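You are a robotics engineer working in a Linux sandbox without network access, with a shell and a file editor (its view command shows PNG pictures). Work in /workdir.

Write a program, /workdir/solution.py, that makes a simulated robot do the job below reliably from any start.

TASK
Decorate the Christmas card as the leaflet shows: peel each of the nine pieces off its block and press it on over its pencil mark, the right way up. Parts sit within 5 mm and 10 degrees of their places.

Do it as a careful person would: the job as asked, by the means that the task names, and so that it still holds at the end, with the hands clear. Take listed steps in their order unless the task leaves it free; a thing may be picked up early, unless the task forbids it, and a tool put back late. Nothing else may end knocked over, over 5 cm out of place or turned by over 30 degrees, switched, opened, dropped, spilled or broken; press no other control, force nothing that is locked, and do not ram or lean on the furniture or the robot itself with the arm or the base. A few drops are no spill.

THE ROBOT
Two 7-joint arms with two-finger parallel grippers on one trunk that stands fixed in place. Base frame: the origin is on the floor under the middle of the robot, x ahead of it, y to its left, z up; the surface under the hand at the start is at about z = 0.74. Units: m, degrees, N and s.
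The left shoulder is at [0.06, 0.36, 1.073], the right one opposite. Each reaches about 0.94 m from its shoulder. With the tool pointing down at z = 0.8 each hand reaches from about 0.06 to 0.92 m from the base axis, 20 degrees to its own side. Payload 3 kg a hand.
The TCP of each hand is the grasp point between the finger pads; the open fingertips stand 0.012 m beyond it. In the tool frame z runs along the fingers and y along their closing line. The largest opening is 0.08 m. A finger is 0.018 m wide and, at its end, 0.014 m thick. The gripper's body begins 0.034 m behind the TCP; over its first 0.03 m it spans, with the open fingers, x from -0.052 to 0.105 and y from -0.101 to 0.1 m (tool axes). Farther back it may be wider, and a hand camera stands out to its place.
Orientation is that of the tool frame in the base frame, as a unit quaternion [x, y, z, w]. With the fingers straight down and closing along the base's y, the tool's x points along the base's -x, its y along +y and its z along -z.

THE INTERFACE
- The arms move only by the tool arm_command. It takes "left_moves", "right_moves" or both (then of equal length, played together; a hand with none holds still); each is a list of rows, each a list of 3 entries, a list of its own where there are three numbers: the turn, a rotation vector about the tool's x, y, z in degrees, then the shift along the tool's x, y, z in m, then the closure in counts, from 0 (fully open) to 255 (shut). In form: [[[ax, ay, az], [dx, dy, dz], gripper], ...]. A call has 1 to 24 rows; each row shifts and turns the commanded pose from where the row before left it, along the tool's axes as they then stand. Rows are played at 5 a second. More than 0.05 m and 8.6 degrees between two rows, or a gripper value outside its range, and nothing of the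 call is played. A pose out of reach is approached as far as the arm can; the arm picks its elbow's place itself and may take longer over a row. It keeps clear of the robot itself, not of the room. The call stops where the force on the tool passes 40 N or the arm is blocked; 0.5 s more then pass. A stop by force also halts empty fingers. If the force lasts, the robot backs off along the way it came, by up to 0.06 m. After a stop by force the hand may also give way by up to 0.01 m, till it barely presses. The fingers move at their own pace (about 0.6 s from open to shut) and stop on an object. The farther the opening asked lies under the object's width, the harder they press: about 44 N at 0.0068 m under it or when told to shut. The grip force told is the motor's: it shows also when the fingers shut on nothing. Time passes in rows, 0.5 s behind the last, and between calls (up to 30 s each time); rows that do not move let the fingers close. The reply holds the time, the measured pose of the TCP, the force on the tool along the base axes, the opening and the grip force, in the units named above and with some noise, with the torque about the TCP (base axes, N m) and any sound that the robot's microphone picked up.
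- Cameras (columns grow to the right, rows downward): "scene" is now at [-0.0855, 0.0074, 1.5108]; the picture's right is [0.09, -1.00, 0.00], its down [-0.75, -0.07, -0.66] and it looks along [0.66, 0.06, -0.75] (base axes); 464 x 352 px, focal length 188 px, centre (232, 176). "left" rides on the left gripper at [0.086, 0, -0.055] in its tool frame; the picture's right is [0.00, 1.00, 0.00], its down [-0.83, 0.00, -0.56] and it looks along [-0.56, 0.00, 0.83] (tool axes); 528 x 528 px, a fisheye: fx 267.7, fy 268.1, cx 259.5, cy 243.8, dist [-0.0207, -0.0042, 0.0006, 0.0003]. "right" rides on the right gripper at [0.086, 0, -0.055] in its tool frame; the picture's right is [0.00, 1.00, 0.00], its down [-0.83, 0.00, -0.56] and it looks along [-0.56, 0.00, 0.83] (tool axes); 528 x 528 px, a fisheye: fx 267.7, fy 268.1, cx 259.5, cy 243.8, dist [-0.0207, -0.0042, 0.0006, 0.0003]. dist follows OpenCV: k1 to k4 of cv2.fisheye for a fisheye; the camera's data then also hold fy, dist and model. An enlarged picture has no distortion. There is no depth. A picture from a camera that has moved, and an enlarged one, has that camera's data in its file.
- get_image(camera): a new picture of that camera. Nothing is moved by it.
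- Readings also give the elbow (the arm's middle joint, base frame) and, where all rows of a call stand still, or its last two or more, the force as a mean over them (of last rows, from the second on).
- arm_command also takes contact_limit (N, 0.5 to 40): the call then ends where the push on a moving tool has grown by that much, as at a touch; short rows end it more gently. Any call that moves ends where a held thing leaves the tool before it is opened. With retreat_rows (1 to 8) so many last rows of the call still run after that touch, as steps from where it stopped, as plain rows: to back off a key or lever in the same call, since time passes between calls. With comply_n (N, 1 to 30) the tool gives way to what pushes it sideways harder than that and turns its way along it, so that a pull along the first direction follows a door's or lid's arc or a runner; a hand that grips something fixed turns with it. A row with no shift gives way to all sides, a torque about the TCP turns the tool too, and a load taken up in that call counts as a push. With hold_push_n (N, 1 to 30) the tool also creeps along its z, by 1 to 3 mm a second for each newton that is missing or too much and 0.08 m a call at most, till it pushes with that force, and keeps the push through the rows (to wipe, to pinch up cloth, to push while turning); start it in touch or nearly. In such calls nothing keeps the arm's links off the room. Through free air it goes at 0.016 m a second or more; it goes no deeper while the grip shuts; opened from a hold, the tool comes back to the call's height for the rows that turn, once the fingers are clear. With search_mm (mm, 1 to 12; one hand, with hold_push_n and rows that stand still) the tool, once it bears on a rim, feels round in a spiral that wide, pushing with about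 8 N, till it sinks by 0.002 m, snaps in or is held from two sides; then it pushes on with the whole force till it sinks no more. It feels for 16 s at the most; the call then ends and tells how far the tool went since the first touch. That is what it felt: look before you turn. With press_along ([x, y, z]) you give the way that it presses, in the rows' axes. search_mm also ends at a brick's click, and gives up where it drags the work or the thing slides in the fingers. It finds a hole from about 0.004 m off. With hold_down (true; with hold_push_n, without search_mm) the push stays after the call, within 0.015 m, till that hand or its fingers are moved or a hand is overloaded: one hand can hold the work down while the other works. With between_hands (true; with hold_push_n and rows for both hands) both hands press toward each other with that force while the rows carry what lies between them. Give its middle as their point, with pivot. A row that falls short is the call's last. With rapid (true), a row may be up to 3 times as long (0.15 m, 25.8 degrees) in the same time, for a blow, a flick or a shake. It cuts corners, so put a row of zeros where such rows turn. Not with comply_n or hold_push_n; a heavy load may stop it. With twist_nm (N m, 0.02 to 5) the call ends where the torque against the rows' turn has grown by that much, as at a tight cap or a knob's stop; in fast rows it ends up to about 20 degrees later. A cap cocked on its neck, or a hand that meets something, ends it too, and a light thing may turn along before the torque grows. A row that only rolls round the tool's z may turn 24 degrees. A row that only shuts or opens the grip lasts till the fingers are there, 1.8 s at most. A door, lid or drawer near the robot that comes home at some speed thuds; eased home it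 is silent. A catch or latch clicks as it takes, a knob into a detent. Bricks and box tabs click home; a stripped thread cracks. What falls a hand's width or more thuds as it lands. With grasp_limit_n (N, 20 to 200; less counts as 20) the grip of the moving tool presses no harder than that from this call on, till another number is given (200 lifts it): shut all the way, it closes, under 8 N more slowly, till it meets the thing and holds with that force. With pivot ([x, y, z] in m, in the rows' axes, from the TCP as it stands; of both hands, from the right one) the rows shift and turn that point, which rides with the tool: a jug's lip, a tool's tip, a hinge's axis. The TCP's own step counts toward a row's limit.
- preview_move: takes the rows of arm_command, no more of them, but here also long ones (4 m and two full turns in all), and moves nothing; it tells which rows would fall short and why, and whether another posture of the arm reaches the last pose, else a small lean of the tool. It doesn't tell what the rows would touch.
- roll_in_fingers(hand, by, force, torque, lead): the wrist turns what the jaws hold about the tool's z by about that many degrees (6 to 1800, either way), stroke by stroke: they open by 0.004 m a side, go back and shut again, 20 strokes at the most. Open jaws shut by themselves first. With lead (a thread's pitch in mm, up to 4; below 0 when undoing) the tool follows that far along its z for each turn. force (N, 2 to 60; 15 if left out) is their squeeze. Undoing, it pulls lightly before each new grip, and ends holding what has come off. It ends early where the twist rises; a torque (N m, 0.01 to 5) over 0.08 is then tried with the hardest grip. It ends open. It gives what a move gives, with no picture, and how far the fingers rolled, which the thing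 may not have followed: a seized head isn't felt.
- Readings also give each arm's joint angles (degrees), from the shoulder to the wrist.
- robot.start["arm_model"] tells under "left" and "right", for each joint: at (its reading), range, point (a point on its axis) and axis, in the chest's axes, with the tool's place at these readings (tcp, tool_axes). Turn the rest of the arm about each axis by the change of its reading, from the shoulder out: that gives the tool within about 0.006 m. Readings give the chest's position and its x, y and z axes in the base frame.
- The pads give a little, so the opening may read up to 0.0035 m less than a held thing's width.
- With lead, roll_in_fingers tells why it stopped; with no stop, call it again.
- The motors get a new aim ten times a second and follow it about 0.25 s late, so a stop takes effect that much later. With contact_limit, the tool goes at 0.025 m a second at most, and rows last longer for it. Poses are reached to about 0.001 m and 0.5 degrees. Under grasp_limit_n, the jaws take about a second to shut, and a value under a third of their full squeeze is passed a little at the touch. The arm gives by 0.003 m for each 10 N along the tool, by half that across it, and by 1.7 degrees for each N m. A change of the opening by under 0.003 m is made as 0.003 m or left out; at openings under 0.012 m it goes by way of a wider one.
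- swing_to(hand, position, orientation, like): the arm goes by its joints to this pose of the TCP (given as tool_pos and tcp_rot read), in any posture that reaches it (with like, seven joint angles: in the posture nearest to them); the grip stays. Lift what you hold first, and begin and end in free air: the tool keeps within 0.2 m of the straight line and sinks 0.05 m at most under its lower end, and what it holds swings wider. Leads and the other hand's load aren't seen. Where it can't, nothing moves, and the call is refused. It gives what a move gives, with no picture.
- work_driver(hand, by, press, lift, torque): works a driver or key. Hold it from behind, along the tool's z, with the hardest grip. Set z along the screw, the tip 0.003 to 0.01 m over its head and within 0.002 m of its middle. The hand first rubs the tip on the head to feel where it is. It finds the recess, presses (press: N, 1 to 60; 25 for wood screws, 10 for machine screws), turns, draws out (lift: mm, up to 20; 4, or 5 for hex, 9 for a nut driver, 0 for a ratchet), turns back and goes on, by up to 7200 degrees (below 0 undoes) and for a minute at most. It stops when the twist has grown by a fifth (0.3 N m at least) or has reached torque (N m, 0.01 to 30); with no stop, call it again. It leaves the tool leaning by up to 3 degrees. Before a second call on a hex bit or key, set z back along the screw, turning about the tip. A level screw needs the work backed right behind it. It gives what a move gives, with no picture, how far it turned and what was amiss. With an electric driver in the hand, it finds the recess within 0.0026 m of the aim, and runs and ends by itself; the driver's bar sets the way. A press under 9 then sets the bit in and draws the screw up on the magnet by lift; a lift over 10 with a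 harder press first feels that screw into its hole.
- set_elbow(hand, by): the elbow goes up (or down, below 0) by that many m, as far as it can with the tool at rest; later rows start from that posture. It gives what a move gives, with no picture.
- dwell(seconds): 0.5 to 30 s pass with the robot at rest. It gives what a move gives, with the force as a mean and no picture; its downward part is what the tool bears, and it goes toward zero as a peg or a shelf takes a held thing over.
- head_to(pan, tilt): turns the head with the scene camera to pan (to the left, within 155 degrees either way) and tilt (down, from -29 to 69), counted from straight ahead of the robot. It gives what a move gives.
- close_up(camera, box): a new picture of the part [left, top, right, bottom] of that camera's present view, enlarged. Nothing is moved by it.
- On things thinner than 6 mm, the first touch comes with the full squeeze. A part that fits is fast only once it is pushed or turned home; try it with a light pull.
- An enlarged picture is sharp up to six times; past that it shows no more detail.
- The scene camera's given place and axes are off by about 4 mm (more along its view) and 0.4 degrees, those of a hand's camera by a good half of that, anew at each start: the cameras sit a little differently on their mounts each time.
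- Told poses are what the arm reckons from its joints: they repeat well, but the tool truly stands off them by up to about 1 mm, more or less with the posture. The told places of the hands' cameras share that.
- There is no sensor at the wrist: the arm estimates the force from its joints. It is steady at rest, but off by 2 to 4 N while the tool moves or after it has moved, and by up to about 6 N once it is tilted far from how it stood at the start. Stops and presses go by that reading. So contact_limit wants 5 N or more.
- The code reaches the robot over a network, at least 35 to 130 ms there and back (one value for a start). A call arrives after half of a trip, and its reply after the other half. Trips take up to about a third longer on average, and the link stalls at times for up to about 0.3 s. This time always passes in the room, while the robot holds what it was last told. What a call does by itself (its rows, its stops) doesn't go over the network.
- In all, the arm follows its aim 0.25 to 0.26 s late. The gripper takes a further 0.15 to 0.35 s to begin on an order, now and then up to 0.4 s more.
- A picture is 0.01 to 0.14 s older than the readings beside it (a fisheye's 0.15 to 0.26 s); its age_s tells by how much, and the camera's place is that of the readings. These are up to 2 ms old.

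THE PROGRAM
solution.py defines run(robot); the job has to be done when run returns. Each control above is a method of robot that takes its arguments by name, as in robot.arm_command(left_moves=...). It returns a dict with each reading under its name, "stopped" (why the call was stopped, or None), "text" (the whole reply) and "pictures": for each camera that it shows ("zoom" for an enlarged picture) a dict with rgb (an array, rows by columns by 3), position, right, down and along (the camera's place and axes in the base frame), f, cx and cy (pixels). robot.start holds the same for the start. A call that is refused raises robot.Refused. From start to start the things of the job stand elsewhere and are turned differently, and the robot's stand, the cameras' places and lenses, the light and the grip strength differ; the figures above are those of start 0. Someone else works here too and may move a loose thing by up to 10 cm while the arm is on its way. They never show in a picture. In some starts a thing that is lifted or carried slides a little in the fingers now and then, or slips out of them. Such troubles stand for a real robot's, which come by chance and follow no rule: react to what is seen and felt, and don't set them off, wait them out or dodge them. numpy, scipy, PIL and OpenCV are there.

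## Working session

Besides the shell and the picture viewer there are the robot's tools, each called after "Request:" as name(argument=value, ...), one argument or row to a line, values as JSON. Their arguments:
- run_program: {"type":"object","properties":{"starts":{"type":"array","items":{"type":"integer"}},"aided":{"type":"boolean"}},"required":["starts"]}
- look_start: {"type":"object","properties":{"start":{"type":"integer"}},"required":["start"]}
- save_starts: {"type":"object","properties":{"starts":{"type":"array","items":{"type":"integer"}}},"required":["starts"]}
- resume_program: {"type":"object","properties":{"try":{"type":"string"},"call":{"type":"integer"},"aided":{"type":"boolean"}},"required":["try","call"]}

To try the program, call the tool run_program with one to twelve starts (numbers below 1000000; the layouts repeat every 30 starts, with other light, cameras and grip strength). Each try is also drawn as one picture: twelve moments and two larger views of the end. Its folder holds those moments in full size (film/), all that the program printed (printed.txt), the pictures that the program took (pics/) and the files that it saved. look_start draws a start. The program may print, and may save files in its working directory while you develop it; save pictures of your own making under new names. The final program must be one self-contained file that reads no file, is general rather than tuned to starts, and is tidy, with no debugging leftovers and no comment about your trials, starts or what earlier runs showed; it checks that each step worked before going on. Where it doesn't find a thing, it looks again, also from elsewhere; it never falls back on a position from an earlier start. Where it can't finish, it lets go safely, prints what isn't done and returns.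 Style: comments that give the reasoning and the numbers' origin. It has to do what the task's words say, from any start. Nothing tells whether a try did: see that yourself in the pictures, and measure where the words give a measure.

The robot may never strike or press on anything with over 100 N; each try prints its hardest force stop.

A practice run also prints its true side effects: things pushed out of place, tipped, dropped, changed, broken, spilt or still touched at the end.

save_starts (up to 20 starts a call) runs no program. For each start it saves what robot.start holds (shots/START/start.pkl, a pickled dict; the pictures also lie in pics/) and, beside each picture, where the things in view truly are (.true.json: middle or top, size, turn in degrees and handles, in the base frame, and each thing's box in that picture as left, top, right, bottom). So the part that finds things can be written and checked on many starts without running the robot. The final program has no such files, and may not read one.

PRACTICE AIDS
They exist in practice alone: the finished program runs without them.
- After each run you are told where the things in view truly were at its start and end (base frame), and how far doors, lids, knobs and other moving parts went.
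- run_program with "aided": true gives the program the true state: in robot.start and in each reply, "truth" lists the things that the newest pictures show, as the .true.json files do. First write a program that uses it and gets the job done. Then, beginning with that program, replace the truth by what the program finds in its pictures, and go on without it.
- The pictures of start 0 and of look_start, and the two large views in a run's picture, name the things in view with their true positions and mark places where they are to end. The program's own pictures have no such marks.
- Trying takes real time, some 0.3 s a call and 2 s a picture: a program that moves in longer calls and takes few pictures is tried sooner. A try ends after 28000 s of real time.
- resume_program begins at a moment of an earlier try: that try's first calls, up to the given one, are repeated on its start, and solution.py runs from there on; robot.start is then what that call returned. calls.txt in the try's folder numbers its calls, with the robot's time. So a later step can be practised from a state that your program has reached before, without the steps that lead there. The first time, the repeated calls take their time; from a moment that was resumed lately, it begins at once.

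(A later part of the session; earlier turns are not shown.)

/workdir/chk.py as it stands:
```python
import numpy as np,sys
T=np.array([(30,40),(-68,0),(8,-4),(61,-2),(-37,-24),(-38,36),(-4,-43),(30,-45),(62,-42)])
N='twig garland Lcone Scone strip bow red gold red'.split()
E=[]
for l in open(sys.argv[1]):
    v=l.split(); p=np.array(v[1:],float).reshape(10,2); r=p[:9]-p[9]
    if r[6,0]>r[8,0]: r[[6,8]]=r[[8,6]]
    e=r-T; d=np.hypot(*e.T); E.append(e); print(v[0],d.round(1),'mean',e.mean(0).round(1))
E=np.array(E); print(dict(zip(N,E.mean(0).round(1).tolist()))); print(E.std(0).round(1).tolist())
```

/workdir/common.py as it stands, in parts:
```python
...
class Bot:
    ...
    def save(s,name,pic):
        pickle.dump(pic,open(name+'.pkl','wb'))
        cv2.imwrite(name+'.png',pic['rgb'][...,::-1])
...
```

Request:
run_program(
  starts=[1045,1046,1047,1048,1049,1050,1051,1052,1053,1054,1055,1056],
)

```text
start 1045: the program ran to its end; ended at 273 s after 183 calls; force stops 0; side effects: none; picture: runs/055_start1045/film.png
truly, at the start (base frame, m): fir twig middle [0.64, 0.225, 0.761], turned -90.0 degrees; holly garland middle [0.515, -0.175, 0.761], turned -90.0 degrees; large pine cone middle [0.67, 0.155, 0.761], turned -110.0 degrees; small pine cone middle [0.58, 0.155, 0.761], turned -65.0 degrees; greeting strip middle [0.58, -0.175, 0.761], turned -84.0 degrees; wired ribbon bow middle [0.51, 0.19, 0.764], turned -100.0 degrees; red jewel middle [0.655, -0.175, 0.762], turned -90.0 degrees; gold jewel middle [0.655, -0.13, 0.762], turned -90.0 degrees; red jewel middle [0.655, -0.22, 0.762], turned -90.0 degrees; card blank middle [0.61, 0.01, 0.76], turned -90.0 degrees; teal project board middle [0.6, 0.01, 0.751],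 turned -90.0 degrees; leaflet middle [0.89, -0.016, 0.873], turned -95.0 degrees
truly, at the end (base frame, m): fir twig middle [0.64, 0.051, 0.763], turned -88.0 degrees; holly garland middle [0.542, 0.01, 0.763], turned -90.0 degrees; large pine cone middle [0.619, 0.007, 0.763], turned -89.0 degrees; small pine cone middle [0.67, 0.007, 0.763], turned -90.0 degrees; greeting strip middle [0.574, -0.013, 0.763], turned -91.0 degrees; wired ribbon bow middle [0.573, 0.046, 0.766], turned -92.0 degrees; red jewel middle [0.607, -0.033, 0.764], turned -91.0 degrees; gold jewel middle [0.642, -0.036, 0.764], turned -91.0 degrees; red jewel middle [0.674, -0.033, 0.764], turned -90.0 degrees; card blank middle [0.611, 0.01, 0.76], turned -90.0 degrees; teal project board middle [0.6, 0.01, 0.751], turned -90.0 degrees; leaflet middle [0.89, -0.016, 0.873], turned -95.0 degrees; folded red t-shirt middle [0.595, 0.705, 0.771], turned -89.0 degrees; folded red t-shirt middle [0.605, 0.709, 0.75], turned -91.0 degrees
All nine pieces are on their marks.

start 1046: the program ran to its end; ended at 263 s after 177 calls; force stops 0; side effects: none; picture: runs/055_start1046/film.png
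truly, at the start (base frame, m): fir twig middle [0.59, 0.275, 0.761], turned -90.0 degrees; holly garland middle [0.465, -0.125, 0.761], turned -90.0 degrees; large pine cone middle [0.62, 0.205, 0.761], turned -110.0 degrees; small pine cone middle [0.53, 0.205, 0.761], turned -65.0 degrees; greeting strip middle [0.53, -0.125, 0.761], turned -84.0 degrees; wired ribbon bow middle [0.46, 0.24, 0.764], turned -100.0 degrees; red jewel middle [0.605, -0.125, 0.762], turned -90.0 degrees; gold jewel middle [0.605, -0.08, 0.762], turned -90.0 degrees; red jewel middle [0.605, -0.17, 0.762], turned -90.0 degrees; leaflet middle [0.839, 0.021, 0.873], turned -88.0 degrees; card blank middle [0.56, 0.06, 0.76], turned -90.0 degrees; teal project board middle [0.55, 0.06, 0.751], turned -90.0 degrees
truly, at the end (base frame, m): fir twig middle [0.59, 0.102, 0.763], turned -88.0 degrees; holly garland middle [0.492, 0.06, 0.763], turned -90.0 degrees; large pine cone middle [0.568, 0.055, 0.763], turned -89.0 degrees; small pine cone middle [0.621, 0.058, 0.763], turned -90.0 degrees; greeting strip middle [0.522, 0.036, 0.763], turned -90.0 degrees; wired ribbon bow middle [0.522, 0.096, 0.766], turned -90.0 degrees; red jewel middle [0.556, 0.017, 0.764], turned -91.0 degrees; gold jewel middle [0.59, 0.016, 0.764], turned -91.0 degrees; red jewel middle [0.622, 0.019, 0.764], turned -89.0 degrees; card blank middle [0.559, 0.061, 0.76], turned -90.0 degrees; teal project board middle [0.55, 0.06, 0.751], turned -90.0 degrees; leaflet middle [0.839, 0.021, 0.873], turned -88.0 degrees; folded red t-shirt middle [0.545, 0.756, 0.771], turned -89.0 degrees; folded red t-shirt middle [0.555, 0.76, 0.75], turned -91.0 degrees
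All nine pieces are on their marks.

start 1047: the program ran to its end; ended at 262 s after 176 calls; force stops 0; side effects: none; picture: runs/055_start1047/film.png
truly, at the start (base frame, m): fir twig middle [0.64, 0.175, 0.761], turned -90.0 degrees; holly garland middle [0.515, -0.225, 0.761], turned -90.0 degrees; large pine cone middle [0.67, 0.105, 0.761], turned -110.0 degrees; small pine cone middle [0.58, 0.105, 0.761], turned -65.0 degrees; greeting strip middle [0.58, -0.225, 0.761], turned -84.0 degrees; wired ribbon bow middle [0.51, 0.14, 0.764], turned -100.0 degrees; red jewel middle [0.655, -0.225, 0.762], turned -90.0 degrees; gold jewel middle [0.655, -0.18, 0.762], turned -90.0 degrees; red jewel middle [0.655, -0.27, 0.762], turned -90.0 degrees; card blank middle [0.61, -0.04, 0.76], turned -90.0 degrees; leaflet middle [0.896, -0.025, 0.873], turned -96.0 degrees; teal project board middle [0.6, -0.04, 0.751], turned -90.0 degrees
truly, at the end (base frame, m): fir twig middle [0.642, 0.001, 0.763], turned -88.0 degrees; holly garland middle [0.543, -0.039, 0.763], turned -90.0 degrees; large pine cone middle [0.619, -0.043, 0.763], turned -90.0 degrees; small pine cone middle [0.671, -0.043, 0.763], turned -91.0 degrees; greeting strip middle [0.575, -0.064, 0.763], turned -90.0 degrees; wired ribbon bow middle [0.574, -0.004, 0.766], turned -92.0 degrees; red jewel middle [0.606, -0.084, 0.764], turned -90.0 degrees; gold jewel middle [0.641, -0.086, 0.764], turned -89.0 degrees; red jewel middle [0.672, -0.082, 0.764], turned -90.0 degrees; card blank middle [0.611, -0.04, 0.76], turned -90.0 degrees; teal project board middle [0.6, -0.04, 0.751], turned -90.0 degrees; leaflet middle [0.896, -0.025, 0.873], turned -96.0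 degrees; folded red t-shirt middle [0.595, 0.656, 0.771], turned -89.0 degrees; folded red t-shirt middle [0.605, 0.66, 0.75], turned -91.0 degrees
All nine pieces are on their marks.

start 1048: the program ran to its end; ended at 271 s after 174 calls; force stops 0; side effects: none; picture: runs/055_start1048/film.png
truly, at the start (base frame, m): fir twig middle [0.49, 0.225, 0.761], turned -90.0 degrees; holly garland middle [0.365, -0.175, 0.761], turned -90.0 degrees; large pine cone middle [0.52, 0.155, 0.761], turned -110.0 degrees; small pine cone middle [0.43, 0.155, 0.761], turned -65.0 degrees; greeting strip middle [0.43, -0.175, 0.761], turned -84.0 degrees; wired ribbon bow middle [0.36, 0.19, 0.764], turned -100.0 degrees; red jewel middle [0.505, -0.175, 0.762], turned -90.0 degrees; gold jewel middle [0.505, -0.13, 0.762], turned -90.0 degrees; red jewel middle [0.505, -0.22, 0.762], turned -90.0 degrees; leaflet middle [0.713, -0.013, 0.873], turned -93.0 degrees; card blank middle [0.46, 0.01, 0.76], turned -90.0 degrees; teal project board middle [0.45, 0.01, 0.751], turned -90.0 degrees
truly, at the end (base frame, m): fir twig middle [0.488, 0.051, 0.763], turned -88.0 degrees; holly garland middle [0.393, 0.011, 0.763], turned -90.0 degrees; large pine cone middle [0.468, 0.007, 0.763], turned -90.0 degrees; small pine cone middle [0.52, 0.007, 0.763], turned -90.0 degrees; greeting strip middle [0.423, -0.014, 0.763], turned -90.0 degrees; wired ribbon bow middle [0.422, 0.046, 0.766], turned -93.0 degrees; red jewel middle [0.456, -0.034, 0.764], turned -90.0 degrees; gold jewel middle [0.49, -0.035, 0.764], turned -90.0 degrees; red jewel middle [0.521, -0.033, 0.764], turned -90.0 degrees; card blank middle [0.46, 0.01, 0.76],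 turned -90.0 degrees; teal project board middle [0.45, 0.01, 0.751], turned -90.0 degrees; leaflet middle [0.713, -0.013, 0.873], turned -93.0 degrees; folded red t-shirt middle [0.445, 0.705, 0.771], turned -89.0 degrees; folded red t-shirt middle [0.455, 0.71, 0.75], turned -91.0 degrees
All nine pieces are on their marks.

start 1049: the program ran to its end; ended at 260 s after 174 calls; force stops 0; side effects: none; picture: runs/055_start1049/film.png
truly, at the start (base frame, m): fir twig middle [0.54, 0.275, 0.761], turned -90.0 degrees; holly garland middle [0.415, -0.125, 0.761], turned -90.0 degrees; large pine cone middle [0.57, 0.205, 0.761], turned -110.0 degrees; small pine cone middle [0.48, 0.205, 0.761], turned -65.0 degrees; greeting strip middle [0.48, -0.125, 0.761], turned -84.0 degrees; wired ribbon bow middle [0.41, 0.24, 0.764], turned -100.0 degrees; red jewel middle [0.555, -0.125, 0.762], turned -90.0 degrees; gold jewel middle [0.555, -0.08, 0.762], turned -90.0 degrees; red jewel middle [0.555, -0.17, 0.762], turned -90.0 degrees; leaflet middle [0.79, 0.107, 0.873], turned -94.0 degrees; card blank middle [0.51, 0.06, 0.76], turned -90.0 degrees; teal project board middle [0.5, 0.06, 0.751], turned -90.0 degrees
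truly, at the end (base frame, m): fir twig middle [0.54, 0.101, 0.763], turned -89.0 degrees; holly garland middle [0.443, 0.06, 0.763], turned -90.0 degrees; large pine cone middle [0.519, 0.057, 0.763], turned -89.0 degrees; small pine cone middle [0.572, 0.057, 0.763], turned -91.0 degrees; greeting strip middle [0.473, 0.037, 0.763], turned -90.0 degrees; wired ribbon bow middle [0.473, 0.096, 0.766], turned -89.0 degrees; red jewel middle [0.572, 0.018, 0.764], turned -91.0 degrees; gold jewel middle [0.54, 0.014, 0.764], turned -90.0 degrees; red jewel middle [0.507, 0.017, 0.764], turned -90.0 degrees; card blank middle [0.51, 0.061, 0.76], turned -90.0 degrees; teal project board middle [0.5, 0.06, 0.751], turned -90.0 degrees; leaflet middle [0.79, 0.107, 0.873], turned -94.0 degrees; folded red t-shirt middle [0.495, 0.756, 0.771], turned -89.0 degrees; folded red t-shirt middle [0.505, 0.76, 0.75], turned -91.0 degrees
All nine pieces are on their marks.

start 1050: the program ran to its end; ended at 260 s after 174 calls; force stops 0; side effects: none; picture: runs/055_start1050/film.png
truly, at the start (base frame, m): fir twig middle [0.64, 0.225, 0.761], turned -90.0 degrees; holly garland middle [0.515, -0.175, 0.761], turned -90.0 degrees; large pine cone middle [0.67, 0.155, 0.761], turned -110.0 degrees; small pine cone middle [0.58, 0.155, 0.761], turned -65.0 degrees; greeting strip middle [0.58, -0.175, 0.761], turned -84.0 degrees; wired ribbon bow middle [0.51, 0.19, 0.764], turned -100.0 degrees; red jewel middle [0.655, -0.175, 0.762], turned -90.0 degrees; gold jewel middle [0.655, -0.13, 0.762], turned -90.0 degrees; red jewel middle [0.655, -0.22, 0.762], turned -90.0 degrees; card blank middle [0.61, 0.01, 0.76], turned -90.0 degrees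; teal project board middle [0.6, 0.01, 0.751], turned -90.0 degrees; leaflet middle [0.904, 0.024, 0.873], turned -78.0 degrees
truly, at the end (base frame, m): fir twig middle [0.64, 0.051, 0.763], turned -88.0 degrees; holly garland middle [0.541, 0.011, 0.763], turned -91.0 degrees; large pine cone middle [0.617, 0.006, 0.763], turned -90.0 degrees; small pine cone middle [0.669, 0.007, 0.763], turned -90.0 degrees; greeting strip middle [0.572, -0.012, 0.763], turned -92.0 degrees; wired ribbon bow middle [0.571, 0.047, 0.766], turned -89.0 degrees; red jewel middle [0.603, -0.033, 0.764], turned -91.0 degrees; gold jewel middle [0.638, -0.035, 0.764], turned -90.0 degrees; red jewel middle [0.669, -0.032, 0.764], turned -90.0 degrees; card blank middle [0.609, 0.011, 0.76], turned -90.0 degrees; teal project board middle [0.599, 0.01, 0.751], turned -90.0 degrees; folded red t-shirt middle [0.595, 0.706, 0.771], turned -89.0 degrees; leaflet middle [0.904, 0.024, 0.873], turned -78.0 degrees; folded red t-shirt middle [0.605, 0.71, 0.75], turned -91.0 degrees
All nine pieces are on their marks.

start 1051: the program ran to its end; ended at 289 s after 182 calls; force stops 0; side effects: none; picture: runs/055_start1051/film.png
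truly, at the start (base frame, m): fir twig middle [0.64, 0.275, 0.761], turned -90.0 degrees; holly garland middle [0.515, -0.125, 0.761], turned -90.0 degrees; large pine cone middle [0.67, 0.205, 0.761], turned -110.0 degrees; small pine cone middle [0.58, 0.205, 0.761], turned -65.0 degrees; greeting strip middle [0.58, -0.125, 0.761], turned -84.0 degrees; wired ribbon bow middle [0.51, 0.24, 0.764], turned -100.0 degrees; red jewel middle [0.655, -0.125, 0.762], turned -90.0 degrees; gold jewel middle [0.655, -0.08, 0.762], turned -90.0 degrees; red jewel middle [0.655, -0.17, 0.762], turned -90.0 degrees; card blank middle [0.61, 0.06, 0.76], turned -90.0 degrees; teal project board middle [0.6, 0.06, 0.751], turned -90.0 degrees
truly, at the end (base frame, m): fir twig middle [0.641, 0.101, 0.763], turned -88.0 degrees; holly garland middle [0.544, 0.06, 0.763], turned -90.0 degrees; large pine cone middle [0.619, 0.054, 0.763], turned -90.0 degrees; small pine cone middle [0.671, 0.057, 0.763], turned -91.0 degrees; greeting strip middle [0.573, 0.036, 0.763], turned -90.0 degrees; wired ribbon bow middle [0.572, 0.095, 0.766], turned -91.0 degrees; red jewel middle [0.606, 0.016, 0.764], turned -90.0 degrees; gold jewel middle [0.639, 0.015, 0.764], turned -90.0 degrees; red jewel middle [0.673, 0.018, 0.764], turned -90.0 degrees; card blank middle [0.61, 0.06, 0.76], turned -90.0 degrees; teal project board middle [0.6, 0.06, 0.751], turned -90.0 degrees; leaflet middle [0.904, 0.116, 0.873], turned -93.0 degrees; folded red t-shirt middle [0.595, 0.755, 0.771], turned -89.0 degrees; folded red t-shirt middle [0.605, 0.759, 0.75], turned -91.0 degrees
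All nine pieces are on their marks.

start 1052: the program ran to its end; ended at 263 s after 174 calls; force stops 0; side effects: none; picture: runs/055_start1052/film.png
truly, at the start (base frame, m): fir twig middle [0.49, 0.225, 0.761], turned -90.0 degrees; holly garland middle [0.365, -0.175, 0.761], turned -90.0 degrees; large pine cone middle [0.52, 0.155, 0.761], turned -110.0 degrees; small pine cone middle [0.43, 0.155, 0.761], turned -65.0 degrees; greeting strip middle [0.43, -0.175, 0.761], turned -84.0 degrees; wired ribbon bow middle [0.36, 0.19, 0.764], turned -100.0 degrees; red jewel middle [0.505, -0.175, 0.762], turned -90.0 degrees; gold jewel middle [0.505, -0.13, 0.762], turned -90.0 degrees; red jewel middle [0.505, -0.22, 0.762], turned -90.0 degrees; card blank middle [0.46, 0.01, 0.76], turned -90.0 degrees; teal project board middle [0.45, 0.01, 0.751], turned -90.0 degrees; leaflet middle [0.751, 0.037, 0.873], turned -87.0 degrees
truly, at the end (base frame, m): fir twig middle [0.49, 0.051, 0.763], turned -88.0 degrees; holly garland middle [0.393, 0.01, 0.763], turned -90.0 degrees; large pine cone middle [0.469, 0.006, 0.763], turned -89.0 degrees; small pine cone middle [0.523, 0.007, 0.763], turned -90.0 degrees; greeting strip middle [0.424, -0.014, 0.763], turned -90.0 degrees; wired ribbon bow middle [0.423, 0.045, 0.766], turned -93.0 degrees; red jewel middle [0.458, -0.034, 0.764], turned -90.0 degrees; gold jewel middle [0.491, -0.036, 0.764], turned -90.0 degrees; red jewel middle [0.523, -0.032, 0.764], turned -90.0 degrees; card blank middle [0.461, 0.01, 0.76], turned -90.0 degrees; teal project board middle [0.45, 0.01, 0.751], turned -90.0 degrees; leaflet middle [0.751, 0.037, 0.873], turned -87.0 degrees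; folded red t-shirt middle [0.445, 0.705, 0.771], turned -89.0 degrees; folded red t-shirt middle [0.455, 0.71, 0.75], turned -91.0 degrees
All nine pieces are on their marks.

start 1053: the program ran to its end; ended at 257 s after 174 calls; force stops 0; side effects: none; picture: runs/055_start1053/film.png
truly, at the start (base frame, m): fir twig middle [0.54, 0.225, 0.761], turned -90.0 degrees; holly garland middle [0.415, -0.175, 0.761], turned -90.0 degrees; large pine cone middle [0.57, 0.155, 0.761], turned -110.0 degrees; small pine cone middle [0.48, 0.155, 0.761], turned -65.0 degrees; greeting strip middle [0.48, -0.175, 0.761], turned -84.0 degrees; wired ribbon bow middle [0.41, 0.19, 0.764], turned -100.0 degrees; red jewel middle [0.555, -0.175, 0.762], turned -90.0 degrees; gold jewel middle [0.555, -0.13, 0.762], turned -90.0 degrees; red jewel middle [0.555, -0.22, 0.762], turned -90.0 degrees; card blank middle [0.51, 0.01, 0.76], turned -90.0 degrees; teal project board middle [0.5, 0.01, 0.751], turned -90.0 degrees; leaflet middle [0.802, 0.017, 0.873], turned -93.0 degrees
truly, at the end (base frame, m): fir twig middle [0.539, 0.051, 0.763], turned -88.0 degrees; holly garland middle [0.444, 0.011, 0.763], turned -92.0 degrees; large pine cone middle [0.518, 0.007, 0.763], turned -90.0 degrees; small pine cone middle [0.57, 0.007, 0.763], turned -91.0 degrees; greeting strip middle [0.471, -0.013, 0.763], turned -90.0 degrees; wired ribbon bow middle [0.471, 0.046, 0.766], turned -91.0 degrees; red jewel middle [0.507, -0.034, 0.764], turned -90.0 degrees; gold jewel middle [0.539, -0.036, 0.764], turned -90.0 degrees; red jewel middle [0.572, -0.033, 0.764], turned -90.0 degrees; card blank middle [0.51, 0.01, 0.76], turned -90.0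 degrees; teal project board middle [0.5, 0.01, 0.751], turned -90.0 degrees; leaflet middle [0.802, 0.017, 0.873], turned -93.0 degrees; folded red t-shirt middle [0.495, 0.706, 0.771], turned -89.0 degrees; folded red t-shirt middle [0.505, 0.71, 0.75], turned -91.0 degrees
All nine pieces are on their marks.

start 1054: the program ran to its end; ended at 295 s after 190 calls; force stops 0; side effects: none; picture: runs/055_start1054/film.png
truly, at the start (base frame, m): fir twig middle [0.59, 0.175, 0.761], turned -90.0 degrees; holly garland middle [0.465, -0.225, 0.761], turned -90.0 degrees; large pine cone middle [0.62, 0.105, 0.761], turned -110.0 degrees; small pine cone middle [0.53, 0.105, 0.761], turned -65.0 degrees; greeting strip middle [0.53, -0.225, 0.761], turned -84.0 degrees; wired ribbon bow middle [0.46, 0.14, 0.764], turned -100.0 degrees; red jewel middle [0.605, -0.225, 0.762], turned -90.0 degrees; gold jewel middle [0.605, -0.18, 0.762], turned -90.0 degrees; red jewel middle [0.605, -0.27, 0.762], turned -90.0 degrees; card blank middle [0.56, -0.04, 0.76], turned -90.0 degrees; teal project board middle [0.55, -0.04, 0.751], turned -90.0 degrees; leaflet middle [0.846, -0.025, 0.873], turned -97.0 degrees
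truly, at the end (base frame, m): fir twig middle [0.588, 0.002, 0.763], turned -88.0 degrees; holly garland middle [0.491, -0.037, 0.763], turned -91.0 degrees; large pine cone middle [0.566, -0.043, 0.763], turned -90.0 degrees; small pine cone middle [0.62, -0.043, 0.763], turned -90.0 degrees; greeting strip middle [0.522, -0.063, 0.763], turned -90.0 degrees; wired ribbon bow middle [0.52, -0.004, 0.766], turned -93.0 degrees; red jewel middle [0.619, -0.082, 0.764], turned -61.0 degrees; gold jewel middle [0.588, -0.085, 0.764], turned -90.0 degrees; red jewel middle [0.554, -0.084, 0.764], turned -90.0 degrees; card blank middle [0.558, -0.039, 0.76], turned -90.0 degrees; teal project board middle [0.549, -0.04, 0.751], turned -90.0 degrees; leaflet middle [0.846, -0.025, 0.873], turned -97.0 degrees; folded red t-shirt middle [0.545, 0.656, 0.771], turned -89.0 degrees; folded red t-shirt middle [0.555, 0.66, 0.75], turned -91.0 degrees
All nine pieces are on their marks.

start 1055: the program ran to its end; ended at 255 s after 174 calls; force stops 0; side effects: none; picture: runs/055_start1055/film.png
truly, at the start (base frame, m): fir twig middle [0.49, 0.275, 0.761], turned -90.0 degrees; holly garland middle [0.365, -0.125, 0.761], turned -90.0 degrees; large pine cone middle [0.52, 0.205, 0.761], turned -110.0 degrees; small pine cone middle [0.43, 0.205, 0.761], turned -65.0 degrees; greeting strip middle [0.43, -0.125, 0.761], turned -84.0 degrees; wired ribbon bow middle [0.36, 0.24, 0.764], turned -100.0 degrees; red jewel middle [0.505, -0.125, 0.762], turned -90.0 degrees; gold jewel middle [0.505, -0.08, 0.762], turned -90.0 degrees; red jewel middle [0.505, -0.17, 0.762], turned -90.0 degrees; leaflet middle [0.757, 0.051, 0.873],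 turned -86.0 degrees; card blank middle [0.46, 0.06, 0.76], turned -90.0 degrees; teal project board middle [0.45, 0.06, 0.751], turned -90.0 degrees
truly, at the end (base frame, m): fir twig middle [0.489, 0.1, 0.763], turned -88.0 degrees; holly garland middle [0.392, 0.061, 0.763], turned -91.0 degrees; large pine cone middle [0.468, 0.056, 0.763], turned -90.0 degrees; small pine cone middle [0.522, 0.056, 0.763], turned -90.0 degrees; greeting strip middle [0.422, 0.036, 0.763], turned -90.0 degrees; wired ribbon bow middle [0.422, 0.096, 0.766], turned -91.0 degrees; red jewel middle [0.456, 0.016, 0.764], turned -91.0 degrees; gold jewel middle [0.489, 0.015, 0.764], turned -90.0 degrees; red jewel middle [0.52, 0.017, 0.764], turned -90.0 degrees; card blank middle [0.459, 0.06, 0.76], turned -90.0 degrees; teal project board middle [0.45, 0.06, 0.751], turned -90.0 degrees; leaflet middle [0.757, 0.051, 0.873], turned -86.0 degrees; folded red t-shirt middle [0.445, 0.755, 0.771], turned -89.0 degrees; folded red t-shirt middle [0.455, 0.76, 0.75], turned -91.0 degrees
All nine pieces are on their marks.

start 1056: the program ran to its end; ended at 271 s after 176 calls; force stops 0; side effects: none; picture: runs/055_start1056/film.png
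truly, at the start (base frame, m): fir twig middle [0.64, 0.125, 0.761], turned -90.0 degrees; holly garland middle [0.515, -0.275, 0.761], turned -90.0 degrees; large pine cone middle [0.67, 0.055, 0.761], turned -110.0 degrees; small pine cone middle [0.58, 0.055, 0.761], turned -65.0 degrees; greeting strip middle [0.58, -0.275, 0.761], turned -84.0 degrees; wired ribbon bow middle [0.51, 0.09, 0.764], turned -100.0 degrees; red jewel middle [0.655, -0.275, 0.762], turned -90.0 degrees; gold jewel middle [0.655, -0.23, 0.762], turned -90.0 degrees; red jewel middle [0.655, -0.32, 0.762], turned -90.0 degrees; card blank middle [0.61, -0.09, 0.76], turned -90.0 degrees; teal project board middle [0.6, -0.09, 0.751], turned -90.0 degrees
truly, at the end (base frame, m): fir twig middle [0.641, -0.048, 0.763], turned -88.0 degrees; holly garland middle [0.543, -0.088, 0.763], turned -90.0 degrees; large pine cone middle [0.618, -0.092, 0.763], turned -89.0 degrees; small pine cone middle [0.671, -0.093, 0.763], turned -92.0 degrees; greeting strip middle [0.574, -0.113, 0.763], turned -91.0 degrees; wired ribbon bow middle [0.572, -0.053, 0.766], turned -90.0 degrees; red jewel middle [0.607, -0.133, 0.764], turned -91.0 degrees; gold jewel middle [0.641, -0.134, 0.764], turned -90.0 degrees; red jewel middle [0.672, -0.131, 0.764], turned -90.0 degrees; card blank middle [0.61, -0.089, 0.76], turned -90.0 degrees; teal project board middle [0.6, -0.089, 0.751], turned -90.0 degrees; leaflet middle [0.894, 0.0, 0.873], turned -100.0 degrees; folded red t-shirt middle [0.595, 0.606, 0.771], turned -89.0 degrees; folded red t-shirt middle [0.605, 0.61, 0.75], turned -91.0 degrees
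All nine pieces are on their marks.
```

```bash
cd /workdir && cat > e055.txt <<'E'
1045 640 51 542 10 619 7 670 7 574 -13 573 46 607 -33 642 -36 674 -33 611 10
1046 590 102 492 60 568 55 621 58 522 36 522 96 556 17 590 16 622 19 559 61
1047 642 1 543 -39 619 -43 671 -43 575 -64 574 -4 606 -84 641 -86 672 -82 611 -40
1048 488 51 393 11 468 7 520 7 423 -14 422 46 456 -34 490 -35 521 -33 460 10
1049 540 101 443 60 519 57 572 57 473 37 473 96 572 18 540 14 507 17 510 61
1050 640 51 541 11 617 6 669 7 572 -12 571 47 603 -33 638 -35 669 -32 609 11
1051 641 101 544 60 619 54 671 57 573 36 572 95 606 16 639 15 673 18 610 60
1052 490 51 393 10 469 6 523 7 424 -14 423 45 458 -34 491 -36 523 -32 461 10
1053 539 51 444 11 518 7 570 7 471 -13 471 46 507 -34 539 -36 572 -33 510 10
1054 588 2 491 -37 566 -43 620 -43 522 -63 520 -4 619 -82 588 -85 554 -84 558 -39
1055 489 100 392 61 468 56 522 56 422 36 422 96 456 16 489 15 520 17 459 60
1056 641 -48 543 -88 618 -92 671 -93 574 -113 572 -53 607 -133 641 -134 672 -131 610 -89
E
python chk.py e055.txt
for s in 1045 1046 1047 1051 1054 1056; do echo $s; awk '{printf "%s", substr($4,1,1)=="g"?"("$1")":"."} END{print ""}' runs/055_start$s/calls.txt | cut -c85-; ls runs/055_start$s/pics | grep png | tail -n +21 | tr '\n' ' ' | sed 's/.png//g; s/_left/L/g; s/_right/R/g'; echo; done
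```

```text
1045 [1.4 1.  1.  2.2 1.  0.  0.  1.4 1.4] mean [-0.2  0. ]
1046 [1.4 1.4 2.2 1.4 1.  1.4 1.4 1.  1. ] mean [ 0.9 -0.7]
1047 [1.4 1.  1.  1.4 1.  1.  1.4 1.  1. ] mean [0. 0.]
1048 [2.2 1.4 1.  1.4 0.  0.  1.  0.  1.4] mean [-0.3  0. ]
1049 [0.  1.4 1.  2.2 0.  1.4 1.4 2.  1. ] mean [ 0.6 -0.9]
1050 [1.  0.  1.  2.2 1.  0.  2.2 1.4 2.2] mean [-0.6 -0.6]
1051 [1.4 2.  2.2 1.  0.  1.  1.  1.  1. ] mean [ 0.4 -0.4]
1052 [1.4 0.  0.  1.4 0.  1.  1.4 1.  0. ] mean [ 0.1 -0.3]
1053 [1.4 2.2 1.  1.4 2.2 1.  1.4 1.4 1. ] mean [-0.3  0. ]
1054 [1.  2.2 0.  2.2 1.  1.  2.  1.  1.4] mean [ 0.2 -0.4]
1055 [0.  1.4 1.  2.8 0.  1.  1.4 0.  1.4] mean [ 0.6 -0.3]
1056 [1.4 1.4 1.  2.  1.  0.  1.4 1.  0. ] mean [0.6 0. ]
{'twig': [0.0, 0.8], 'garland': [0.8, 0.4], 'Lcone': [0.3, 0.0], 'Scone': [0.0, -1.4], 'strip': [0.1, 0.2], 'bow': [0.2, -0.4], 'red': [-0.2, -0.6], 'gold': [0.0, -0.7]}
[[1.0, 0.4], [0.8, 0.9], [0.5, 1.1], [1.2, 0.5], [0.8, 0.6], [0.6, 0.5], [0.9, 0.4], [0.7, 0.6], [0.9, 0.5]]
1045
(42).(44).(46).....(52).(54).....(60)..(63)...(67).(69)....(74)..(77)...(81).(83)....(88)..(91)...(95).(97)....(102)..(105)...(109).(111)....(116)..(119)...(123).(125)....(130)..(133)...(137).(139).....(145)..(148)...(152).(154)....(159)..(162)...(166).(168)....(173)..(176)...(180).(182).
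056L 064L 066L 074L 078L 083L 085R 092R 095R 100R 102L 108L 112L 116L 119L 124L 128L 132L 135R 140R 144R 148R 150L 156L 159L 164L 166R 173R 176R 181R 183R 188R 192R 196R 198R 204R 207R 211R 214R 
1046
(42).(44).(46).....(52)..(55)...(59).(61)....(66)..(69)...(73).(75).....(81)..(84)...(88).(90)....(95)..(98)...(102).(104).....(110)..(113)...(117).(119)....(124)..(127)...(131).(133)....(138)..(141)...(145).(147)....(152)..(155)...(159).(161).....(167)..(170)...(174).(176).
056L 064L 068L 073L 076R 082R 085R 090R 093L 100L 103L 108L 110L 116L 120L 124L 127R 133R 137R 141R 144L 149L 153L 157L 160R 165R 169R 173R 175R 181R 184R 189R 191R 197R 201R 205R 207R 
1047
(42).(44).(46).....(52)..(55)...(59).(61)....(66)..(69)...(73).(75)....(80)..(83)...(87).(89).....(95)..(98)...(102).(104)....(109)..(112)...(116).(118)....(123)..(126)...(130).(132)....(137)..(140)....(145).(147)....(152)..(155)...(159).(161)....(166)..(169)...(173).(175).
056L 064L 068L 073L 076R 082R 085R 090R 093L 099L 102L 107L 109L 116L 120L 124L 127R 132R 136R 140R 143L 148L 152L 156L 159R 164R 168R 173R 175R 181R 184R 189R 191R 196R 200R 204R 206R 
1051
(42).(44).(46).....(52)..(55)...(59).(61)....(66)..(69)...(73).(75).....(81).(83)....(88)..(91)...(95).(97)....(102)..(105)...(109).(111)....(116)..(119)...(123).(125)....(130)..(133)...(137).(139)....(144)..(147)...(151).(153)....(158)..(161)...(165).(167)....(172)..(175)...(179).(181).
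056L 064L 068L 073L 076R 082R 085R 090R 093L 100L 102L 108L 112L 116L 119L 124L 128L 132L 135R 140R 144R 148R 150L 156L 159L 164L 166R 172R 175R 180R 182R 187R 191R 195R 197R 203R 206R 210R 212R 
1054
(42).(44).(46).....(52)..(55)...(59).(61)....(66)..(69)...(73).(75)....(80)..(83)....(88)..(91)...(95).(97)....(102)..(105)...(109).(111)....(116)..(119)...(123).(125)....(130)..(133)...(137).(139).....(145).(147)....(152)..(155)...(159).(161)....(166)..(169)...(173).(175)....(180)..(183)...(187).(189).
056L 064L 068L 073L 076R 082R 085R 090R 093L 099L 102L 108L 112L 116L 119L 124L 128L 132L 135R 140R 144R 148R 150L 156L 160L 164L 166R 173R 175R 181R 184R 189R 191R 196R 200R 204R 206R 212R 215R 220R 222R 
1056
(42).(44).(46).....(52)..(55)...(59).(61)....(66)..(69)...(73).(75).....(81)..(84)...(88).(90)....(95)..(98)....(103).(105)....(110)..(113)...(117).(119)....(124)..(127)...(131).(133)....(138)..(141)...(145).(147)....(152)..(155)...(159).(161)....(166)..(169)...(173).(175).
056L 064L 068L 073L 076R 082R 085R 090R 093L 100L 103L 108L 110L 116L 120L 126L 128R 134R 137R 142R 144L 150L 153L 157L 160R 165R 169R 173R 175R 181R 184R 189R 191R 196R 200R 204R 206R 
```

```bash
cd /workdir && cmp solution.py final_v3.py && echo same && wc -l solution.py && python3 -m py_compile solution.py && ls runs | tail -15 && for s in 1045 1051 1054; do echo == $s; cat runs/055_start$s/printed.txt | tail -20; done
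```

```text
same
1069 solution.py
054_start109
054_start110
054_start111
055_start1045
055_start1046
055_start1047
055_start1048
055_start1049
055_start1050
055_start1051
055_start1052
055_start1053
055_start1054
055_start1055
055_start1056
== 1045
All nine pieces are on their marks.
== 1051
All nine pieces are on their marks.
== 1054
All nine pieces are on their marks.
```

```bash
cd /workdir && ls runs/055_start1045/pics | grep -E '^(06[0-9])' | grep png; echo; ls runs/055_start1051/pics | grep -E '^(09[7-9]|10[0-5])' | grep png; echo; ls runs/055_start1054/pics | grep -E '^(17[0-8]|10[0-5])' | grep png
```

```text
064_left.png
066_left.png

100_left.png
102_left.png

102_left.png
173_right.png
175_right.png
```

```bash
cd /workdir && python3 - <<'E'
from PIL import Image, ImageDraw
fs=['runs/055_start1045/pics/064_left.png','runs/055_start1045/pics/066_left.png','runs/055_start1051/pics/100_left.png','runs/055_start1051/pics/102_left.png','runs/055_start1054/pics/173_right.png','runs/055_start1054/pics/175_right.png']
W=528
m=Image.new('RGB',(W*3,W*2))
for i,f in enumerate(fs):
    im=Image.open(f).convert('RGB').resize((W,W))
    ImageDraw.Draw(im).text((5,5),f[9:],fill=(255,255,0))
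    m.paste(im,((i//2)*W,(i%2)*W))
m.save('slips_check.png')
E
ls runs/055_start1045 runs/055_start1045/pics | head -80; sed -n 55,80p runs/055_start1045/calls.txt | cut -c1-200
```

```text
runs/055_start1045:
calls.txt
film
film.png
pics
printed.txt
solution.py

runs/055_start1045/pics:
000_left.json
000_left.png
000_right.json
000_right.png
000_scene.json
000_scene.png
002_right.json
002_right.png
011_right.json
011_right.png
014_right.json
014_right.png
016_left.json
016_left.png
025_left.json
025_left.png
028_left.json
028_left.png
030_left.json
030_left.png
032_right.json
032_right.png
035_right.json
035_right.png
037_right.json
037_right.png
039_right.json
039_right.png
042_right.json
042_right.png
044_right.json
044_right.png
047_left.json
047_left.png
049_left.json
049_left.png
052_left.json
052_left.png
054_left.json
054_left.png
056_left.json
056_left.png
064_left.json
064_left.png
066_left.json
066_left.png
074_left.json
074_left.png
078_left.json
078_left.png
083_left.json
083_left.png
085_right.json
085_right.png
092_right.json
092_right.png
095_right.json
095_right.png
100_right.json
100_right.png
102_left.json
102_left.png
108_left.json
108_left.png
112_left.json
112_left.png
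116_left.json
116_left.png
119_left.json
119_left.png
124_left.json
55 85.3 s arm_command
56 86.7 s arm_command
57 87.9 s arm_command
58 93.3 s arm_command
59 96.3 s arm_command
60 96.4 s get_image
61 98.9 s arm_command
62 100.7 s arm_command
63 100.8 s get_image
64 102.5 s arm_command
65 104.2 s arm_command
66 106.0 s arm_command
67 106.1 s get_image
68 109.6 s arm_command
69 109.7 s get_image
70 111.5 s arm_command
71 112.8 s arm_command
72 114.1 s arm_command
73 117.5 s arm_command
74 117.6 s get_image
75 120.1 s arm_command
76 121.8 s arm_command
77 121.9 s get_image
78 123.6 s arm_command
79 125.4 s arm_command
80 127.2 s arm_command
```

View /workdir/slips_check.png

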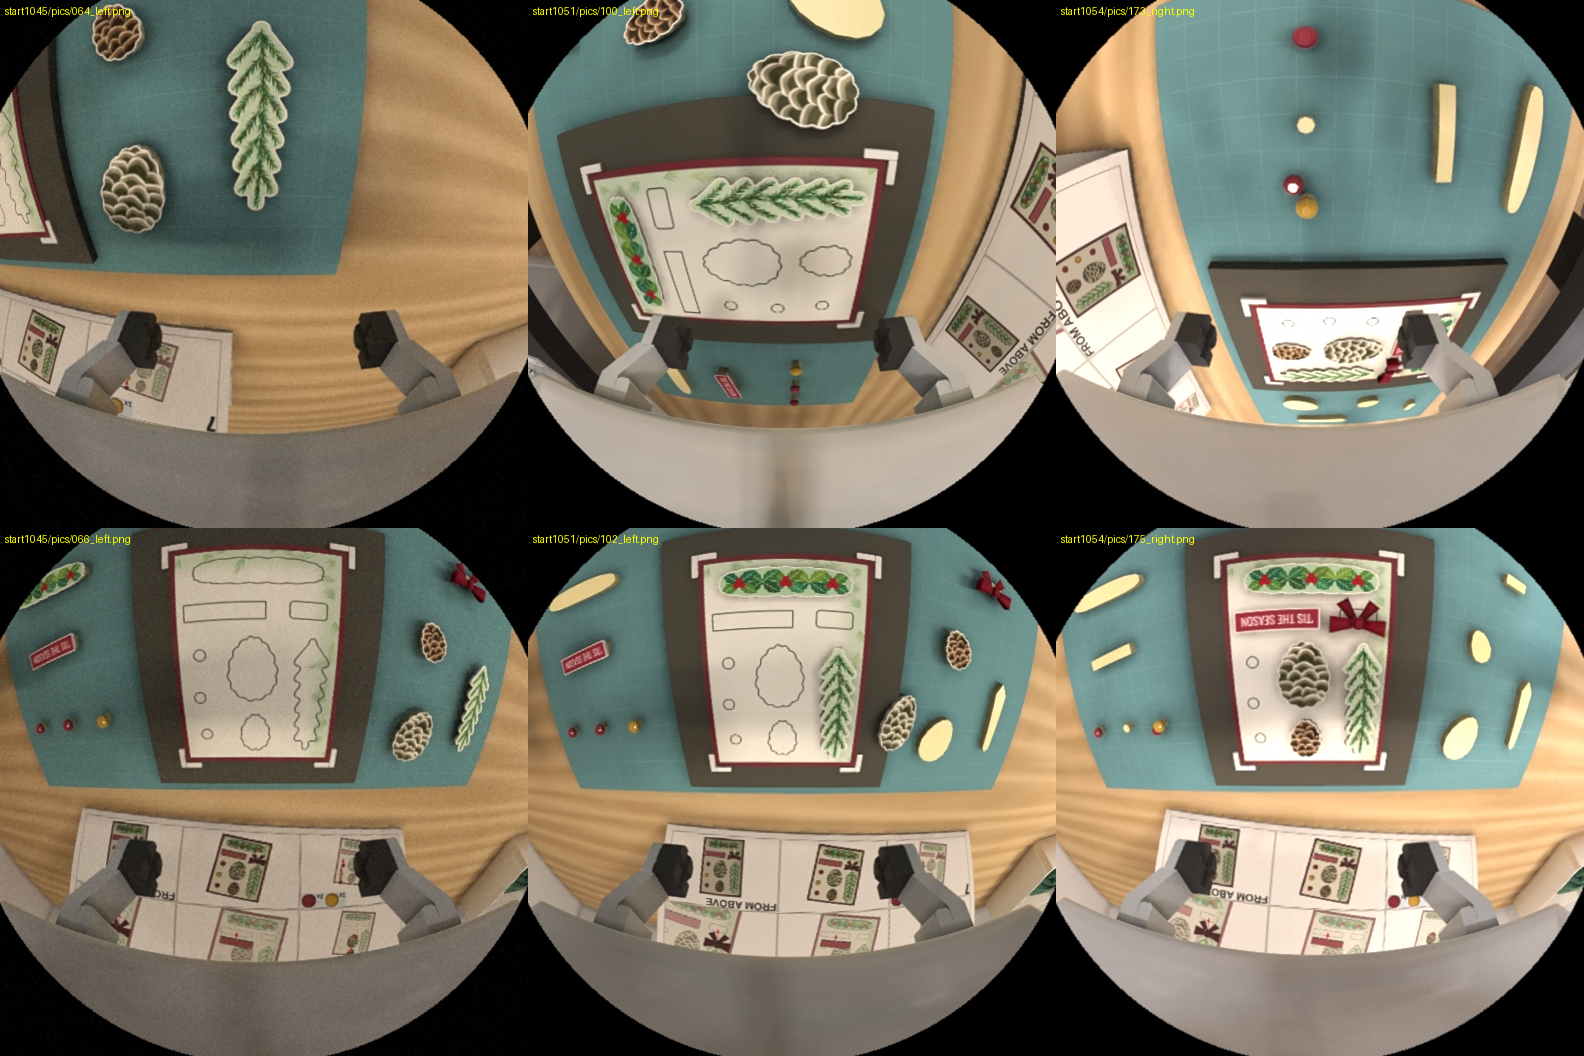

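```bash
cd /workdir && for s in $(seq 1045 1056); do echo "$s calls=$(wc -l < runs/055_start$s/calls.txt) pics=$(ls runs/055_start$s/pics/*.png | wc -l) $(cmp -s runs/055_start$s/solution.py solution.py && echo same-file) $(tail -1 runs/055_start$s/printed.txt)"; done; grep -nEi 'open\(|pickle|imwrite|truth|debug|TODO|start [0-9]|earlier run|trial' solution.py | head; sed -n 1,60p solution.py
```

```text
1045 calls=183 pics=59 same-file All nine pieces are on their marks.
1046 calls=177 pics=57 same-file All nine pieces are on their marks.
1047 calls=176 pics=57 same-file All nine pieces are on their marks.
1048 calls=174 pics=57 same-file All nine pieces are on their marks.
1049 calls=174 pics=57 same-file All nine pieces are on their marks.
1050 calls=174 pics=57 same-file All nine pieces are on their marks.
1051 calls=182 pics=59 same-file All nine pieces are on their marks.
1052 calls=174 pics=57 same-file All nine pieces are on their marks.
1053 calls=174 pics=57 same-file All nine pieces are on their marks.
1054 calls=190 pics=61 same-file All nine pieces are on their marks.
1055 calls=174 pics=57 same-file All nine pieces are on their marks.
1056 calls=176 pics=57 same-file All nine pieces are on their marks.
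"""Decorates the Christmas card: peels nine pieces off their blocks and presses them on their pencil marks.

1. Find the card, touch it with each hand for its height, and fit each hand camera's mount to three
   views of the card's border.
2. Read the pencil marks off the card. Find the pieces on the board by the marks' outlines and keep a
   top view of each, by which it is known again later: on its block, in the fingers or where it fell.
3. Take the pieces in the leaflet's order: look where a piece is, do what it needs, and look again.
   Off its mark, it is gripped by its edges, peeled off, measured against the card and set down. On its
   mark, it is pressed on with the fingertips. The same loop fetches a piece that has slipped and follows
   a board that was moved.
4. Check the whole card and redo what is off.

A pose is (x, y, z, yaw): metres in the base frame and degrees. Yaw 0 is the right way up as the robot
sees it, so a thing's own x runs up the card and its own y to the left.
"""
from dataclasses import dataclass
from itertools import product

import cv2
import numpy as np
from scipy import ndimage, optimize
from scipy.spatial.transform import Rotation

MM = 1e-3

# The kit, measured in top views and by touch.
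CARD_HALF = np.array([84.5, 59.0]) * MM     # the cream field inside the red border
BORDER = 4.5 * MM                           # the red border
PLINTH_HALF = np.array([114, 94]) * MM      # the dark plinth that the card lies on
STOP_MIDDLE, STOP_HALF = np.array([84.5, 59.5]) * MM, 10 * MM   # the white stops round the card's corners
BOARD_END = 180 * MM                        # from the card to the middle of the blocks on either side
STOP_TOP = 1 * MM                           # the stops, from the card's face
BLOCK_TOP = -2 * MM                         # the blocks' tops and the plinth, from the card's face
BOARD_TOP = -11 * MM                        # the teal board, from the card's face
MARK_INSET = 2.1 * MM                       # from the inside of a pencil line to the piece's edge
OUTLINE_CELL = 0.25 * MM                    # a third of a pencil line's width
PATTERN_CELL = 0.5 * MM                     # a hand camera's pixel at 0.13 m

# The hand, from the robot's description.
TIP = 12 * MM                               # fingertips beyond the TCP
FINGER = np.array([18, 14.7]) * MM          # a fingertip's width, and its thickness with the pad
CAMERA = np.array([86, 0, -55]) * MM        # hand camera in the tool frame
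CAMERA_TO_TOOL = np.array([[0, -0.83, -0.56], [1, 0, 0], [0, -0.56, 0.83]])
DOWN = np.diag([-1.0, 1.0, -1.0])           # fingers down, closing along y: hand yaw 0
WIDE = 80 * MM
REACH = 0.78                                # level, from the shoulder, with the fingers down at the table

# Where to look for the card first: all that both hands reach, 0.02 m over the table's 0.74.
TABLE, TABLE_HALF = np.array([0.55, 0, 0.761, 0]), (0.35, 0.45)

# How to work.
LOW, WHOLE_CARD, HIGH = 0.13, 0.165, 0.2    # camera heights for the longest piece, the card, an end of the board
CLEAR = 16 * MM             # over the card: 6 mm over the tallest piece
CARRY_STEP = 35 * MM        # a row with a piece in the fingers
SETTLE = 3                  # still rows before a picture: it is 0.2 s old, and the arm sways by 1 mm for longer
GRIP = 20                   # N, the lightest grip there is
RELEASE = 4 * MM            # the opening reads about 1.3 mm short, and 3 mm is its smallest change
PRESS_DEPTH = 5 * MM        # the arm gives about 1 mm for 2.3 N, so this is a thumb's press of 11 N
PRESS_FORCE = 7             # N that have to show for it; the reading is off by up to 4 N
GOOD_SHIFT, GOOD_TURN = 3.5 * MM, 7     # the task's 5 mm and 10 degrees, less the error of a sighting
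```

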